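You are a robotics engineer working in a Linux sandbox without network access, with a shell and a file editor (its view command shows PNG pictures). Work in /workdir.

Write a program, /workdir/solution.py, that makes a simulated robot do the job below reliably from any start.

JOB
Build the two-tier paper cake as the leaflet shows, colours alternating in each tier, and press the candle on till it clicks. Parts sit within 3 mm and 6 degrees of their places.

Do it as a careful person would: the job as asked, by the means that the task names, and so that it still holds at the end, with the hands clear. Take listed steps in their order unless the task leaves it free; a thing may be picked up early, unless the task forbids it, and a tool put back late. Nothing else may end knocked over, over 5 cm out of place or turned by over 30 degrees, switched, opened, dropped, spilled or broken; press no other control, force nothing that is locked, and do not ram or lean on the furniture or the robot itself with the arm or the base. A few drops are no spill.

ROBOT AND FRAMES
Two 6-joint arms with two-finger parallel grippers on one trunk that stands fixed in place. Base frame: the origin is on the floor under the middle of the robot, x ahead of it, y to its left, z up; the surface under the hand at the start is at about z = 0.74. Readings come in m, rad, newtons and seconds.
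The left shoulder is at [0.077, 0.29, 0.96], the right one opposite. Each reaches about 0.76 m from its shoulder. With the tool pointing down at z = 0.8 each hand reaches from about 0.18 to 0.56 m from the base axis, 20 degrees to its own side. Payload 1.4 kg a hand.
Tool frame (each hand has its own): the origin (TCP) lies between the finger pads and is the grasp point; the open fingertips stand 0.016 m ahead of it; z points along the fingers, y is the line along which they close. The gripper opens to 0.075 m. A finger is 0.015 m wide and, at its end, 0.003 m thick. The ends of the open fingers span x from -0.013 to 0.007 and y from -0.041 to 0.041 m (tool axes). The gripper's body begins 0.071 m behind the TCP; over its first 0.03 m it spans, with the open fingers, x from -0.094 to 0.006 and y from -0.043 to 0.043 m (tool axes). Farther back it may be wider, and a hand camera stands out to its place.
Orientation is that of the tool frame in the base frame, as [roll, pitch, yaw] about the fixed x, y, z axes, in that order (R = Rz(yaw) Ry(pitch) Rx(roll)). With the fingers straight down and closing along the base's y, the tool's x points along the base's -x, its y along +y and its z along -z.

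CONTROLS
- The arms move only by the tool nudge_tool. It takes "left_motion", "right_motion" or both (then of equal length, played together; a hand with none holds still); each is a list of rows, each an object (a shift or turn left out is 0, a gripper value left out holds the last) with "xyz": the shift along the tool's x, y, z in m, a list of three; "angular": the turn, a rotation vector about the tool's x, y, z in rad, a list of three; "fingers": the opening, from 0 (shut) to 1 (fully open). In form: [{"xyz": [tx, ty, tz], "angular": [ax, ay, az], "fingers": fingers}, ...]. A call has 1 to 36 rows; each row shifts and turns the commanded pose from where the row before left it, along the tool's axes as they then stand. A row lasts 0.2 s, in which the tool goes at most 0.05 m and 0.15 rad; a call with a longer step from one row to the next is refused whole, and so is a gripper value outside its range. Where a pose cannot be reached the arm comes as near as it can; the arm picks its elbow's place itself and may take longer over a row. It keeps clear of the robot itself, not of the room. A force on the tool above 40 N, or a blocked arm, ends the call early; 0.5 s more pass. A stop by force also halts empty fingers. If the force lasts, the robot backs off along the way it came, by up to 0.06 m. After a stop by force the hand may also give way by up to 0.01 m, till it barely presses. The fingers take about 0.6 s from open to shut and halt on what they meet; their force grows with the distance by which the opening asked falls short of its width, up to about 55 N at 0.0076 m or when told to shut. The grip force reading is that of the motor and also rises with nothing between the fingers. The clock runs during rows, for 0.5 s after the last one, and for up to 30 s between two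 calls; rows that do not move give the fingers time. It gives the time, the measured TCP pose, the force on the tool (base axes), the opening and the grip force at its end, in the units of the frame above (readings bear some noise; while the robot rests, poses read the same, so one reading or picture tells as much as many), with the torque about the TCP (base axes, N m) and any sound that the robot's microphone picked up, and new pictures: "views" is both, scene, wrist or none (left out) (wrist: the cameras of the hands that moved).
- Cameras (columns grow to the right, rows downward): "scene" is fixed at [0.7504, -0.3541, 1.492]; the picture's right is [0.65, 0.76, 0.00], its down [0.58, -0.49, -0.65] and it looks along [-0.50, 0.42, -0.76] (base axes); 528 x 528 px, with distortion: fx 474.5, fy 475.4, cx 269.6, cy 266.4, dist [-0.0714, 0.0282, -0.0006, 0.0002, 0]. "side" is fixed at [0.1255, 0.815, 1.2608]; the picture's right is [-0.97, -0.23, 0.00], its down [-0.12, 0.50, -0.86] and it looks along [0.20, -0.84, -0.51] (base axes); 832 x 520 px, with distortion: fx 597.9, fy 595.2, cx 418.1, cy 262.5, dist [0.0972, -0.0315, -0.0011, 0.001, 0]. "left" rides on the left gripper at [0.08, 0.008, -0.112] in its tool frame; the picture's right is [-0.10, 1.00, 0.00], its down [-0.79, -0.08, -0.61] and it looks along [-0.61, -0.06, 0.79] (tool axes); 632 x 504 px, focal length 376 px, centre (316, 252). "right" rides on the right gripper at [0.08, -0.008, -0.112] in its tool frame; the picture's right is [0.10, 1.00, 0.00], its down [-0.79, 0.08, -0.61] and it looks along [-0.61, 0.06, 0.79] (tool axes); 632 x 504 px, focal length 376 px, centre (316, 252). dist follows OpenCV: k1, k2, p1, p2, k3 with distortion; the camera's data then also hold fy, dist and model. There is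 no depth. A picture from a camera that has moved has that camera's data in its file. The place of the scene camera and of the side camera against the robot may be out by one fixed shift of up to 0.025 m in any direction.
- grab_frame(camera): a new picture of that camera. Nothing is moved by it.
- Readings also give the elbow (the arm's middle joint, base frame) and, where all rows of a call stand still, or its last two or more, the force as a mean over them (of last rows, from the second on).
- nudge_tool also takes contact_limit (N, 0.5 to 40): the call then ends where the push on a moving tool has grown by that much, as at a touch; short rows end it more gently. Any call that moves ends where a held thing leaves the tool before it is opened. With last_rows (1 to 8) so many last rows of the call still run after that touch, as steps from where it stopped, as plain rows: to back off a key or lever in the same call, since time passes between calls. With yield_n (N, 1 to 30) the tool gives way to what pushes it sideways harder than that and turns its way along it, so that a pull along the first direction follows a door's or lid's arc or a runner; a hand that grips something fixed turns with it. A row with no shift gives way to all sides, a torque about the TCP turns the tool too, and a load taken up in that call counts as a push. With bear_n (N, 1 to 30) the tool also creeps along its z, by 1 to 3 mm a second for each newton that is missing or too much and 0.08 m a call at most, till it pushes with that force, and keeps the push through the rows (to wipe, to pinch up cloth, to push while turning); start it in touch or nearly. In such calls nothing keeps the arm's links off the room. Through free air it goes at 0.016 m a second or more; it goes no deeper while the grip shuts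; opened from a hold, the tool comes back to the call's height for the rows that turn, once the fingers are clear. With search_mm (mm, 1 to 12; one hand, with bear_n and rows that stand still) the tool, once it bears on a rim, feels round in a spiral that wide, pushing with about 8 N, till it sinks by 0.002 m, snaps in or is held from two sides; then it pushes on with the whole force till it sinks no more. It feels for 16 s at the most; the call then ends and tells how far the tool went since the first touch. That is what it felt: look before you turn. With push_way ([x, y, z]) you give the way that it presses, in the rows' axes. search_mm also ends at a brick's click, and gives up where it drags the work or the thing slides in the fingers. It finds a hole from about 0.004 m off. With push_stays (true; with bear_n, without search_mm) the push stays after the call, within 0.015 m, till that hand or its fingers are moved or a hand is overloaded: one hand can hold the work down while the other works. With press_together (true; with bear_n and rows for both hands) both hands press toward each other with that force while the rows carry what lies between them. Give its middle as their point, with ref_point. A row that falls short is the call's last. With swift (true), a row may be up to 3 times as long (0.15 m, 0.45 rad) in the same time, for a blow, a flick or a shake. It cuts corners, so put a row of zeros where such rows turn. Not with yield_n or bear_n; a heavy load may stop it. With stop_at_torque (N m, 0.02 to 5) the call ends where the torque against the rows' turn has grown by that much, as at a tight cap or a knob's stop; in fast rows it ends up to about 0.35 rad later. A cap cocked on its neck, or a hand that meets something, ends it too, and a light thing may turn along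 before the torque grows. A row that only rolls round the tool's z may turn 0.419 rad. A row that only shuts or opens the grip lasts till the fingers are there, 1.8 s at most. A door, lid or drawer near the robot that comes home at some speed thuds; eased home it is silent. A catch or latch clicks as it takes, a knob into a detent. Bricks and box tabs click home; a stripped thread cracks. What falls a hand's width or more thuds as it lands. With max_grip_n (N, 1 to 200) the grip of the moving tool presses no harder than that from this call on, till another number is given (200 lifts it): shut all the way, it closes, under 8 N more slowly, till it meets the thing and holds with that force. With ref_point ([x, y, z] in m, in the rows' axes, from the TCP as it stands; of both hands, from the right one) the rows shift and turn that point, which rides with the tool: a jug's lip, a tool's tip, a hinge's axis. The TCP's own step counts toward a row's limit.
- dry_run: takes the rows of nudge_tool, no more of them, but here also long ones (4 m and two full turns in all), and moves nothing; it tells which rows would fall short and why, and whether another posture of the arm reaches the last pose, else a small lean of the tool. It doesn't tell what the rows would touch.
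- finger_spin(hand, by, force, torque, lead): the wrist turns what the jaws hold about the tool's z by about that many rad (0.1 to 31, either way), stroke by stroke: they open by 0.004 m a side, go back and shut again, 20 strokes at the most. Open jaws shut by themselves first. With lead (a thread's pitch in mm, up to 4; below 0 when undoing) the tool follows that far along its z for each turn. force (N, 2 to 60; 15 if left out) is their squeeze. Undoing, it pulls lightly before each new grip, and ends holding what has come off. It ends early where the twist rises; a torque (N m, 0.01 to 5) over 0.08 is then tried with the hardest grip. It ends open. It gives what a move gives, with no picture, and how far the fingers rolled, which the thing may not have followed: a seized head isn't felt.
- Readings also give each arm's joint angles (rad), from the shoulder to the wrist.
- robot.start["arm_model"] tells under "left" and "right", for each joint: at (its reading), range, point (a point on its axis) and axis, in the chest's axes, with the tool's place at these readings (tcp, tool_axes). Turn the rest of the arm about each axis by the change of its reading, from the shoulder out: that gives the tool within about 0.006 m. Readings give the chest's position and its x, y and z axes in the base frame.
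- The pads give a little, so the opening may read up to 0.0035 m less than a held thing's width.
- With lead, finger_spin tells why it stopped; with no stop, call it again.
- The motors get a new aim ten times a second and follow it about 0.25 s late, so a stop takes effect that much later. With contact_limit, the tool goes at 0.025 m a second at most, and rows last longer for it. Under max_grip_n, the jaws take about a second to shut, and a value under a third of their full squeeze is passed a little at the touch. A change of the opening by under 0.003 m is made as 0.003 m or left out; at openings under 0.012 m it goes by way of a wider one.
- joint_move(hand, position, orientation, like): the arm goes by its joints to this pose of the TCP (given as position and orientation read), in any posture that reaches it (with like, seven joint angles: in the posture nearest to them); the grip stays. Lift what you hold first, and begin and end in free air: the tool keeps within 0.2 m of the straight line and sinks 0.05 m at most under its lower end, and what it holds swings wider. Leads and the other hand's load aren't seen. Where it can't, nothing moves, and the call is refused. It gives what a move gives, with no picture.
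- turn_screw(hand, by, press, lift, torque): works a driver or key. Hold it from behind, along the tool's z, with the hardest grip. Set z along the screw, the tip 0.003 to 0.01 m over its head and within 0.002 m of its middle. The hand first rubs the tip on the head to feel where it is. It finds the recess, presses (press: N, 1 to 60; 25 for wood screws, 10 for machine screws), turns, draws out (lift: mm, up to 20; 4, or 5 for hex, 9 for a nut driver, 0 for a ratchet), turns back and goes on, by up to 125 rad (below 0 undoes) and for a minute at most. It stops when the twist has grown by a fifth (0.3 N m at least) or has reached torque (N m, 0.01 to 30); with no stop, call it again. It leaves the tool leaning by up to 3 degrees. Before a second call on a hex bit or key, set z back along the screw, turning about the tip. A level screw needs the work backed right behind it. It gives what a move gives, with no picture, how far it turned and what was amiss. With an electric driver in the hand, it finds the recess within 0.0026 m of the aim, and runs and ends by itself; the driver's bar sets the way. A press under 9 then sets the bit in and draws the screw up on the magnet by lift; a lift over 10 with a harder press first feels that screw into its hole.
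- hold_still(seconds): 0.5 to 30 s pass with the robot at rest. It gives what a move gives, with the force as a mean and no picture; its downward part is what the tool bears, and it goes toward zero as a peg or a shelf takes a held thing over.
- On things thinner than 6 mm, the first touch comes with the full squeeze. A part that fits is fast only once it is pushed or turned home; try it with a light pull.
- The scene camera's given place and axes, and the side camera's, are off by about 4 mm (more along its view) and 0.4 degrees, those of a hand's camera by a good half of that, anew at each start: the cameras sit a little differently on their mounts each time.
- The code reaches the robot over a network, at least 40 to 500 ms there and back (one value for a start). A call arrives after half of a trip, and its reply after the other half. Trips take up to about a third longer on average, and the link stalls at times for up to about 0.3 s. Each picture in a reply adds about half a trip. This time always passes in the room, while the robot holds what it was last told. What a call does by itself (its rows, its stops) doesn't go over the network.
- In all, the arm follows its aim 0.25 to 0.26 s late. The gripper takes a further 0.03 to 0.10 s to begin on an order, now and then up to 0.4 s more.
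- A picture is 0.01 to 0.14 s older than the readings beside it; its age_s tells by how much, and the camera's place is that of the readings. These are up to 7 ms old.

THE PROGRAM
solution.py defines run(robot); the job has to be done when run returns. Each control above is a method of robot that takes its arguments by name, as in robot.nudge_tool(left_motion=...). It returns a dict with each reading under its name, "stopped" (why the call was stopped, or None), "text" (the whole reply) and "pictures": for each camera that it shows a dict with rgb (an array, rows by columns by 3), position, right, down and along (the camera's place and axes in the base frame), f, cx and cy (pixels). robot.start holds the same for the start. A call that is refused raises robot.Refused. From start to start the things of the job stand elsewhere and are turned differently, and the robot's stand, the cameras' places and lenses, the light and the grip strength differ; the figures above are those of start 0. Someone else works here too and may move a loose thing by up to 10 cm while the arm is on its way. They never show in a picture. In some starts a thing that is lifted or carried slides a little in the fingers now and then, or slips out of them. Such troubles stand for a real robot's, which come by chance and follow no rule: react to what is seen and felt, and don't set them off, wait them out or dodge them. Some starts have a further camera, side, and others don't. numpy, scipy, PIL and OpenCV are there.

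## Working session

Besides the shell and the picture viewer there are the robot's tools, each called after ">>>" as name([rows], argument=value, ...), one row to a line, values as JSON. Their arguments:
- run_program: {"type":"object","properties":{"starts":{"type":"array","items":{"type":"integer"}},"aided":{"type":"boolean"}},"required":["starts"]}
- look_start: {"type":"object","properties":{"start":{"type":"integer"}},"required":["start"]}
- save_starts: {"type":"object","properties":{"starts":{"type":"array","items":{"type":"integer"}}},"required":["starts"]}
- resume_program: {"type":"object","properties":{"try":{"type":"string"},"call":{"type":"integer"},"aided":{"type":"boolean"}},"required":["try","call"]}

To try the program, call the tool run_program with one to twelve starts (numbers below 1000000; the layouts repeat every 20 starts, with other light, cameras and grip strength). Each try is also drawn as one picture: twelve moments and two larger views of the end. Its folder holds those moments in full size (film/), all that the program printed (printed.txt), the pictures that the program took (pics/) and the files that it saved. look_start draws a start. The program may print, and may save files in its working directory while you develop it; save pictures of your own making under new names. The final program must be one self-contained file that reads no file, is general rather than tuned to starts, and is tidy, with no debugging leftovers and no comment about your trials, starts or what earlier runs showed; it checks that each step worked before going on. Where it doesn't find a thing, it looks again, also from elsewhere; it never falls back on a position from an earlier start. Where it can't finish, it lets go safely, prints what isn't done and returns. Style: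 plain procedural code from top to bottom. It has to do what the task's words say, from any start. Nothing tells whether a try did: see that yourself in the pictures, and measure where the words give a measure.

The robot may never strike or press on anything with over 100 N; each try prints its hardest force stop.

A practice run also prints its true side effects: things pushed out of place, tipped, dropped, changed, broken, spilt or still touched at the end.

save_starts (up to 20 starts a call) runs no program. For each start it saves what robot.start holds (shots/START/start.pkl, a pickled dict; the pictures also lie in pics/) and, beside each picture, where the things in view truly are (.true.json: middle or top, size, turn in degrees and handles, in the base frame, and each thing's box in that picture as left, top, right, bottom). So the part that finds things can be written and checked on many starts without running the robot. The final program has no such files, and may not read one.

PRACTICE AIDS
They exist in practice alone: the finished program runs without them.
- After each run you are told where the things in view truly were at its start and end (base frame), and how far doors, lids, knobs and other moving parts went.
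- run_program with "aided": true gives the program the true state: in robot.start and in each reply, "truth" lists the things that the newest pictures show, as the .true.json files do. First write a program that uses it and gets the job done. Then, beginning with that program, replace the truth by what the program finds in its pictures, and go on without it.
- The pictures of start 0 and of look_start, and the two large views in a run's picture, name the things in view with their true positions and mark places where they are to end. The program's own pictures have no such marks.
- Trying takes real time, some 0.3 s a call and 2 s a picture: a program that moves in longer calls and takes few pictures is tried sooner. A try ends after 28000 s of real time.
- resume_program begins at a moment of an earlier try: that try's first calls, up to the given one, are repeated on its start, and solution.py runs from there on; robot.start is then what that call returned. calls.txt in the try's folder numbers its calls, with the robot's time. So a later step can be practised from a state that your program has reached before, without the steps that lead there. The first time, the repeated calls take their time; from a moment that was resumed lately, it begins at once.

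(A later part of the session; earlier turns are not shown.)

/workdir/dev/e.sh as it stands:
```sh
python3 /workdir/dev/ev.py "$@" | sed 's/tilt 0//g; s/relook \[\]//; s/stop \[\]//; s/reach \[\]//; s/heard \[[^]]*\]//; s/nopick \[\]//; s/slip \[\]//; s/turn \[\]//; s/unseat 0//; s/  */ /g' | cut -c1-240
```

```bash
cd /workdir && bash dev/e.sh 047 2>&1 | cut -c1-220 | tail -50; df -h /workdir | tail -1
```

```text
047_start420 large 8/8 max 1.3mm 1.6deg small 6/6 max 1.7mm 1.1deg phase 2.7 | plans 17 relay 1 insp 5 trim 1 est 1.3/1.3 [] OK
047_start421 large 8/8 max 1.3mm 1.1deg small 6/6 max 1.9mm 2.6deg phase 1.7 | plans 18 relay 1 insp 6 trim 0 nopick ['469'] est 1.5/2.5 [] OK
047_start424 large 8/8 max 1.0mm 0.5deg small 6/6 max 1.9mm 0.6deg phase 0.1 | plans 16 relay 0 insp 5 trim 1 est 1.4/0.7 [] OK
047_start426 large 8/8 max 1.6mm 1.2deg small 6/6 max 1.3mm 1.1deg phase -1.1 | plans 17 relay 0 insp 5 trim 2 relook ['244'] nopick ['471'] est 1.4/1.9 [] OK
047_start428 large 8/8 max 2.1mm 0.2deg small 6/6 max 1.0mm 1.0deg phase 0.2 | plans 18 relay 1 insp 6 trim 0 turn ['-2.6', '-0.4'] slip ['81'] est 1.6/1.2 [] OK
047_start430 large 8/8 max 2.3mm 1.1deg small 6/6 max 1.8mm 1.5deg phase 0.5 | plans 16 relay 0 insp 5 trim 0 est 1.3/2.1 [] OK
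047_start433 large 8/8 max 1.6mm 0.9deg small 6/6 max 1.3mm 1.0deg phase 0.0 | plans 19 relay 3 insp 6 trim 0 turn ['-5.7', '-0.2'] est 1.3/1.4 [] OK
047_start435 large 8/8 max 1.5mm 0.6deg small 6/6 max 1.2mm 1.4deg phase -0.9 | plans 16 relay 0 insp 5 trim 0 est 1.1/1.9 [] OK
047_start436 large 8/8 max 1.2mm 0.1deg small 6/6 max 1.2mm 1.8deg phase 1.9 | plans 16 relay 0 insp 5 trim 0 est 1.1/2.0 [] OK
047_start437 large 8/8 max 0.8mm 0.9deg small 6/6 max 1.6mm 0.6deg phase -0.5 | plans 17 relay 0 insp 5 trim 0 nopick ['61'] est 1.1/1.7 [] OK
047_start439 large 8/8 max 0.9mm 0.6deg small 6/6 max 1.5mm 1.2deg phase -0.6 | plans 17 relay 1 insp 5 trim 1 est 0.9/1.6 [] OK
047_start442 large 8/8 max 1.6mm 1.5deg small 3/6 max 2.6mm 1.5deg phase 3.0 | plans 24 relay 1 insp 5 trim 6 unseat 2 relook ['30', '79', '360', '375', '407', '548', '592', '616', '635', '647', '654', '660', '680', '693
/dev/vda        252G   58G   24G  72% /
```

```bash
cd /workdir && awk '$1>=500 && $1<=576' runs/047_start442/trace.txt | cut -c1-260 | head -120
```

```text
 501  985.0 glide z897 [-0.3  1.1  2.2 -0.   0.   0.1] F [2.1, 3.2, 0.7] gap 32.7
 502  985.0 look right 2:0.77 3:0.75 4:0.79 5:0.67 6:0.73 8:0.71 9:0.75 10:0.70 11:0.73 12:0.68 
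 502  985.0 SEATED 1:0.4/0.8 2:1.7/0.4 3:1.6/1.0 4:0.8/0.1 5:1.2/0.3 6:0.7/1.0 7:0.6/0.2 8:1.0/0.8 9:0.4/0.1 11:0.5/1.0 12:0.6/0.4 misfits []
 502  985.0 PLAN right yellow#10 seat 30 lean -26 spin 15 cost 1.44  cpu 0.7
 504  995.4 travel right [365. -92. 846.] [-1.5 -0.1 -1.6 -0.3  0.   0.5] q [0.64 0.18 2.21 0.29 1.68 0.21]
 505  995.4 look right 0:0.75 2:0.84 4:0.80 5:0.82 7:0.70 8:0.64 9:0.78 10:0.69 13:0.62 15:0.79 16:0.74 
 506  998.2 glide z813 [ 1.3  0.8  0.6  0.2 -0.3  0.2] F [0.3, 0.4, -0.3] gap 32.7
 507  998.2 look right 0:0.74 2:0.82 4:0.77 5:0.80 7:0.72 8:0.71 9:0.78 10:0.68 13:0.61 15:0.81 16:0.76 
 507  998.2 settle True 0 [ 1.1  0.9  0.6  0.1 -0.4  0.1]
 508 1000.3 glide z796 [-0.8 -1.  -0.7 -0.  -0.2  0.1] F [-0.2, -0.9, -0.8] gap 32.7
 509 1000.3 look right 0:0.74 2:0.83 4:0.79 5:0.76 7:0.70 8:0.65 10:0.53 13:0.56 15:0.81 
 509 1000.3 settle True 0 [-0.9 -0.7 -0.4  0.  -0.3  0. ]
 511 1003.5 look right 0:0.75 4:0.79 5:0.79 7:0.78 8:0.64 9:0.80 13:0.56 15:0.80 16:0.76 held [49.9  9.5 32.2] [  20.2 -152.5   -4.5]
 512 1006.0 glide z816 [ 0.6  0.9  1.9  0.4 -0.5  0.1] F [-0.5, -0.8, 0.4] gap 18.6
 512 1006.0 PICK True gap 18.6 9.1
 513 1013.0 travel right [498.  69. 912.] [-0.3 -1.5 -0.1 -0.1 -0.1 -0.2] q [ 0.69  0.93  0.75  0.98  1.55 -0.04]
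 514 1013.0 look right 1:0.67 3:0.68 6:0.62 9:0.83 12:0.75 held [49.9  9.5 32.4] [  19.6 -152.5   -4.6]
 515 1015.5 glide z890 [-0.9 -1.4 -1.6 -0.5  0.3  0.1] F [-2.2, -1.3, -0.3] gap 18.6
 516 1015.5 look right 1:0.58 3:0.63 6:0.64 7:0.76 9:0.77 11:0.76 12:0.65 held [49.9  9.5 32.4] [  19.6 -152.5   -4.6]
 520 1021.5 settle True 4 [ 0.7 -1.1  0.1  0.1  0.  -0. ]
 521 1023.5 glide z878 [-0.8 -0.6 -1.6 -0.3  0.2  0. ] F [3.3, 3.4, 0.6] gap 18.6
 522 1025.5 glide z869 [ 0.6 -0.1 -0.5 -0.1  0.   0.2] F [0.2, -0.2, -0.9] gap 18.6
 523 1025.5 look right 1:0.63 3:0.57 7:0.57 8:0.69 9:0.78 11:0.70 12:0.70 held [51.7  9.7 39.7] [  20.4 -154.4   -4.3]
 530 1035.4 settle False 7 [ 0.4  0.   2.1  0.2 -0.1 -0.1]
 531 1037.6 glide z857 [-0.3 -0.1  0.5 -0.1  0.2  0.1] F [2.3, 1.5, 0.3] gap 18.6
 532 1037.6 look right 1:0.65 3:0.53 7:0.56 8:0.64 9:0.76 11:0.64 12:0.68 held [51.7  9.7 39.7] [  20.4 -154.4   -4.3]
 532 1037.6 RISE yellow -1.0 [-1.   0.5 -0.8]
 539 1047.4 settle False 7 [-1.3  0.6  1.2  0.3  0.4  0.3]
 541 1051.5 glide z904 [-0.4 -0.2 -0.4  0.1 -0.1  0.1] F [-4.0, -2.6, -2.0] gap 32.4
 542 1051.5 look right 1:0.68 3:0.68 6:0.64 7:0.80 9:0.81 10:0.66 12:0.73 
 542 1051.5 SEATED 1:0.4/0.8 2:1.7/0.4 3:1.6/1.0 4:0.8/0.2 5:1.2/0.3 6:0.6/1.0 7:0.7/0.3 8:1.0/0.8 9:0.5/0.1 10:1.9/1.4 11:0.7/0.2 12:0.3/1.0 misfits []
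 542 1051.5 INSPECT
 545 1061.7 travel right [ 250. -360.  960.] [-3.5  2.4  1.4  0.1  0.5  0.2] q [-0.31 -0.26  2.13  1.27  1.57 -0.27]
 547 1068.5 travel left [413.  39. 899.] [-1.1  0.6 -3.3  0.2  0.5 -0.2] q [0.56 0.81 1.02 1.21 1.7  0.64]
 548 1068.5 RELOOK
 550 1070.9 look left 0:0.18? 1:0.05 2:0.09 3:0.03 4:0.06 5:0.05 7:0.02 8:0.09 9:0.11 10:0.03? 11:0.13? 12:0.80 15:0.01 
 551 1077.0 travel left [397.  98. 886.] [-1.4  0.2  0.4  0.1  0.3  0.7] q [ 0.47  0.43  1.69  0.68  1.49 -0.21]
 552 1077.0 look left 0:0.12? 2:0.06 3:0.07 4:0.10 6:0.05 8:0.08 9:0.13 10:0.07? 11:0.07? 12:0.73 14:0.11? 
 552 1077.0 SEATED 1:0.4/0.8 2:1.7/0.4 3:1.6/1.0 4:0.8/0.2 5:1.2/0.3 6:0.6/1.0 7:0.7/0.3 8:1.0/0.8 9:0.5/0.1 10:4.7/11.7 11:6.3/10.2 12:39.4/15.9 misfits [10, 11, 12]
 552 1077.0 TRIM 12 left [29.06 26.58 -0.2 ] 0.28
 553 1081.6 travel left [386.  53. 901.] [-1.   0.5  1.7 -0.  -0.1  0. ] q [0.59 0.7  1.18 1.15 1.58 0.  ]
 554 1081.6 look left 0:0.13? 2:0.08 3:0.04 4:0.11 5:0.09 6:0.04 8:0.12 9:0.12 10:0.03? 11:0.12? 12:0.79 13:0.78 14:0.80 15:0.02 16:0.05? 
 555 1084.7 glide z868 [ 0.7 -0.6  0.5 -0.  -0.4  0.1] F [-2.2, 1.3, -0.8] gap 33.0
 556 1084.7 look left 0:0.13? 2:0.06 3:0.04 4:0.10 5:0.05 6:0.01 8:0.08 9:0.09 10:0.06? 11:0.07? 12:0.77 13:0.77 14:0.80 16:0.05? 
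 556 1084.7 settle True 0 [ 0.7 -0.   0.8 -0.1 -0.4  0.2]
 557 1086.9 glide z851 [0.6 0.2 0.7 0.1 0.  0.1] F [-2.8, 2.7, -1.0] gap 33.0
 558 1086.9 look left 0:0.14? 3:0.04 4:0.10 6:0.03 8:0.08 9:0.11 10:0.11? 11:0.11? 12:0.70 13:0.79 14:0.80 16:0.04? 
 558 1086.9 settle True 0 [0.7 0.2 0.9 0.1 0.  0.1]
 560 1089.9 look left 0:0.12? 3:0.04 4:0.10 5:0.04 6:0.01 8:0.10 9:0.07 10:0.09? 11:0.08? 13:0.79 14:0.80 15:0.03 16:0.09? held [-28.3  -0.1  56.8] [-179.4   -0.2   14. ]
 567 1100.0 settle False 7 [-3.9 -2.5  1.1 -0.6  0.7 -0. ]
 569 1104.2 glide z899 [-2.   0.5 -5.8  0.3  0.6 -0. ] F [-0.6, 1.1, -0.2] gap 32.7
 570 1104.2 look left 0:0.14? 1:0.09 2:0.07 3:0.19 4:0.21 5:0.24 6:0.15 7:0.26 8:0.24 9:0.17 10:0.14? 11:0.07? 12:0.79 13:0.78 
 570 1104.2 SEATED 1:0.4/0.8 2:1.7/0.4 3:1.6/1.0 4:0.8/0.2 5:1.2/0.3 6:0.6/1.0 7:0.7/0.3 8:1.0/0.8 9:0.5/0.1 10:1.6/4.2 11:2.2/2.7 12:5.3/8.3 misfits [10, 11, 12]
 571 1108.1 travel left [413.  39. 899.] [-1.1  0.4 -3.1  0.1  0.4 -0.2] q [0.56 0.81 1.01 1.21 1.7  0.65]
 572 1108.1 look left 0:0.24? 1:0.12 2:0.18 3:0.16 4:0.19 5:0.18 7:0.25 8:0.21 9:0.10 10:0.22? 11:0.17? 12:0.74 16:0.76 
 573 1114.1 travel left [397.  98. 886.] [-0.4  0.2 -0.2  0.1  0.2  0.7] q [ 0.47  0.43  1.69  0.67  1.49 -0.21]
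 574 1114.1 look left 0:0.18? 2:0.05 3:0.20 4:0.25 5:0.26 6:0.11 8:0.17 9:0.18 10:0.66 11:0.10? 12:0.71 13:0.77 14:0.80 16:0.57 
 574 1114.1 SEATED 1:0.4/0.8 2:1.7/0.4 3:1.6/1.0 4:0.8/0.2 5:1.2/0.3 6:0.6/1.0 7:0.7/0.3 8:1.0/0.8 9:0.5/0.1 10:16.9/5.2 11:1.3/3.6 12:9.7/2.6 misfits [10, 11, 12]
 574 1114.1 TRIM 10 left [-15.95  -5.59  -0.35] 0.09
 575 1119.4 travel left [459.  52. 902.] [-0.5 -0.2  1.3 -0.1  0.  -0.1] q [0.55 0.72 1.16 0.94 1.86 0.65]
 576 1119.4 look left 1:0.11 2:0.10 3:0.24 6:0.19 7:0.16 9:0.12 10:0.53 11:0.76 12:0.79 16:0.76 
```

```bash
cd /workdir && cat dev/wrap.py | head -150; cat dev/m.py
```

```text
# ---- development wrapper
import pickle,time,json,glob,sys,os,traceback
exec(open('/workdir/dev/show.py').read())
np.set_printoptions(precision=2,suppress=True,linewidth=200)
TRACE=open('trace.txt','w')
class Stream:
    def __init__(s,name): s.f=open(name,'wb')
    def append(s,x): pickle.dump(x,s.f);s.f.flush()
    def __setitem__(s,k,x): s.append((k,x))
LOG=Stream('log.stream')
def P(*a,loud=False):
    t='%4d %6.1f '%(state['robot'].n,state['reply'].get('time_s',0))+' '.join(map(str,a));print(t,file=TRACE,flush=True)
    if loud: print(t[:160])
class Spy:
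    def __init__(s,robot): s.r=robot;s.start=robot.start;s.Refused=robot.Refused;s.n=0;s.states=Stream('states.stream');LOG.append(('start',{},s.pack(robot.start)))
    def pack(s,r): return {**r,'pictures':{k:{**p,'rgb':cv2.imencode('.png',p['rgb'])[1]} for k,p in (r.get('pictures') or {}).items()}}
    def __getattr__(s,name):
        def call(**kw):
            r=getattr(s.r,name)(**kw);s.n+=1;LOG.append((name,kw,s.pack(r)))
            extra=[l for l in r['text'].split('\n') if l and not l.startswith(('left_','right_','time_s','chest','left joints','right joints'))]
            if name=='dry_run':
                if 'short' in r['text']: P('dry',r['text'][-150:].replace('\n',' '))
            elif (extra and name!='grab_frame') or r.get('stopped'): P('!!',name,r.get('stopped'),extra)
            return r
        return call
def plain(): return pickle.dumps({k:({**v,'pictures':{}} if k=='reply' else {**v,'tints':v['tints'].astype(np.float16)} if k in HANDS else v) for k,v in state.items() if k!='robot'})
_study=study
def study(hand,picture,*a):
    n=state['robot'].n;state['robot'].states[n]=plain()
    v=_study(hand,picture,*a)
    if v is None: P('RELOOK');return None
    cv2.imwrite('v%04d.jpg'%n,draw(v,picture['rgb']),[1,85]);held=held_by(hand)
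    P('look',hand,matches(),'' if not held else 'held %s %s'%(held['pose'][:3,3].round(1),np.degrees(rotation_vector(held['pose'])).round(1)))
    return v
def miss_of(hand,goal,point=NONE):
    t=tool_now(hand);return np.r_[carried(t,point)-carried(goal,point),np.degrees(rotation_vector(t@inv(goal)))].round(1)
def idx(part): return [q is part for q in state['parts']].index(True)
_glide=glide
def glide(hand,goal,*a,**k):
    ok=_glide(hand,goal,*a,**k);P('glide z%.0f'%goal[2,3],miss_of(hand,goal),'F',state['reply'][hand+'_wrist_force'],'gap %.1f'%gap_now(hand));return ok
_travel=travel
def travel(hand,goal,*a,**k):
    ok=_travel(hand,goal,*a,**k);P('travel',hand,goal[:3,3].round(0),miss_of(hand,goal),'q',joints_now(hand));return ok
_settle=settle
def settle(hand,goal,point=NONE,*a,**k):
    n=state['robot'].n;ok=_settle(hand,goal,point,*a,**k);P('settle',ok,state['robot'].n-n,miss_of(hand,goal,point));return ok
_plan=plan
def plan(*a):
    state['robot'].states['plan%d'%state['robot'].n]=plain()
    t=time.process_time();w=_plan(*a)
    P('PLAN',None if not w else '%s %s#%d seat %s lean %.0f spin %.0f cost %.2f'%(w['hand'],w['part']['kind'],idx(w['part']),w['seat'],np.degrees(np.arcsin(w['grasp'][2,0])),w['spin']/DEGREE,w.get('cost',-1)),'' if not w or not lies(w['part']) else 'UPRIGHT tool %.0f -> %.0f part %.0f -> %.0f at %s'%(180-tilt(w['source']@w['grasp'])/DEGREE,180-tilt(w['goal']@w['grasp'])/DEGREE,tilt(w['source'])/DEGREE,tilt(w['goal'])/DEGREE,w['goal'][:3,3].round(0)),'cpu %.1f'%(time.process_time()-t));return w
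_way_upright=way_upright
def way_upright(part):
    state['robot'].states['plan%d'%state['robot'].n]=plain()
    w=_way_upright(part);P('UPRIGHT',idx(part),None if not w else '%s cost %.1f tool %.0f at %s'%(w['hand'],w['cost'],180-tilt(w['source']@w['grasp'])/DEGREE,w['goal'][:3,3].round(0)));return w
_set_upright=set_upright
def set_upright(way):
    _set_upright(way);P('UPRIGHTED',way['part']['doubt'] and not lies(way['part']),'gap %.1f'%gap_now(way['hand']))
_pick_up=pick_up
def pick_up(way):
    ok=_pick_up(way);P('PICK',ok,'gap %.1f'%gap_now(way['hand']),state['reply'][way['hand']+'_grasp_force']);return ok
def seated_line():
    if not seated(): return
    o=[(idx(p),*offset_of(p,seat_pose(p['kind'],p['seat'],True))) for p in seated()]
    P('SEATED',' '.join('%d:%.1f/%.1f'%(i,norm(s),t/DEGREE) for i,s,t in o),'misfits',[idx(p) for p in seated() if misfit(p)>1])
_carry=carry
def carry(way):
    _carry(way);seated_line()
_inspect=inspect
def inspect(tier,limit):
    P('INSPECT');n=len(seated());_inspect(tier,limit);seated_line()
    if len(seated())<n: P('UNSEATED')
_run=run
def run(robot):
    spy=Spy(robot);t=time.process_time()
    try: _run(spy)
    except Exception: P(traceback.format_exc());print(traceback.format_exc()[-300:])
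    import resource;print('calls',spy.n,'cpu %.0f'%(time.process_time()-t),'MB',resource.getrusage(0).ru_maxrss//1024);spy.states['end']=plain()
_outer_rise=outer_rise
def outer_rise(part,goal):
    r=_outer_rise(part,goal);P('RISE %s %.1f'%(part['kind'],r),offset_of(part,goal)[0].round(1));return r
_look_round=look_round
_best_attitude=best_attitude
def best_attitude(*a):
    r=_best_attitude(*a);P('ATTITUDE score %.2f'%r[1]);return r
def look_round(part,place,bar):
    t=time.process_time();P('ROUND',idx(part),place);_look_round(part,place,bar)
    P('FOUND' if not part['doubt'] else 'NOTFOUND',part['match'],*([] if part['doubt'] else [middle_of(part).round(0),'tilt %.0f'%(tilt(part['pose'])/DEGREE),'down',-part['pose'][2,:3]]),'cpu %.1f'%(time.process_time()-t))
_turn_board=turn_board
def turn_board(h):
    P('TURN %.1f'%(twist_of_tiers()/DEGREE));_turn_board(h);P('TURNED %.1f'%(twist_of_tiers()/DEGREE))
_trim=trim
def trim(way):
    seated_line();P('TRIM',idx(way['part']),way['hand'],*[np.round(v,2) for v in offset_of(way['part'],seat_pose(way['part']['kind'],way['seat'],True))]);_trim(way)
def logged(f):
    def g():
        try: return f()
        except Exception: P(traceback.format_exc());print(traceback.format_exc()[-300:]);raise
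    return g
build=logged(build);take_bearings=logged(take_bearings)
_way_aside=way_aside
def way_aside(part):
    w=_way_aside(part);P('ASIDE',None if not w else '%s %s cost %.1f to %s'%(w['hand'],w['part']['kind'],w['cost'],w['goal'][:3,3].round(0)));return w
import sys,cv2,numpy as np,glob
# m.py run n1 n2 ... : montage of overlays
r=sys.argv[1];ims=[]
for n in sys.argv[2:]:
    im=cv2.imread(f'/workdir/runs/{r}/v{int(n):04d}.jpg')[:800,130:1134]
    im=cv2.resize(im,None,fx=.66,fy=.66,interpolation=cv2.INTER_AREA);cv2.putText(im,n,(5,20),0,.7,(0,0,255),2);ims.append(im)
c=2 if len(ims)<5 else 3
while len(ims)%c: ims.append(ims[0]*0)
cv2.imwrite('/workdir/tmp/m.png',np.vstack([np.hstack(ims[i:i+c]) for i in range(0,len(ims),c)]))
```

```bash
cd /workdir && python3 dev/m.py 047_start442 542 550 552 574 && cat runs/047_start442/printed.txt | cut -c1-250 | tail -20
```

```text
the pink part slipped out of the fingers
Not done, as the yellow part was not found. Not on the cake: yellow, white, white, white, candle.
calls 1201 cpu 320 MB 275
```

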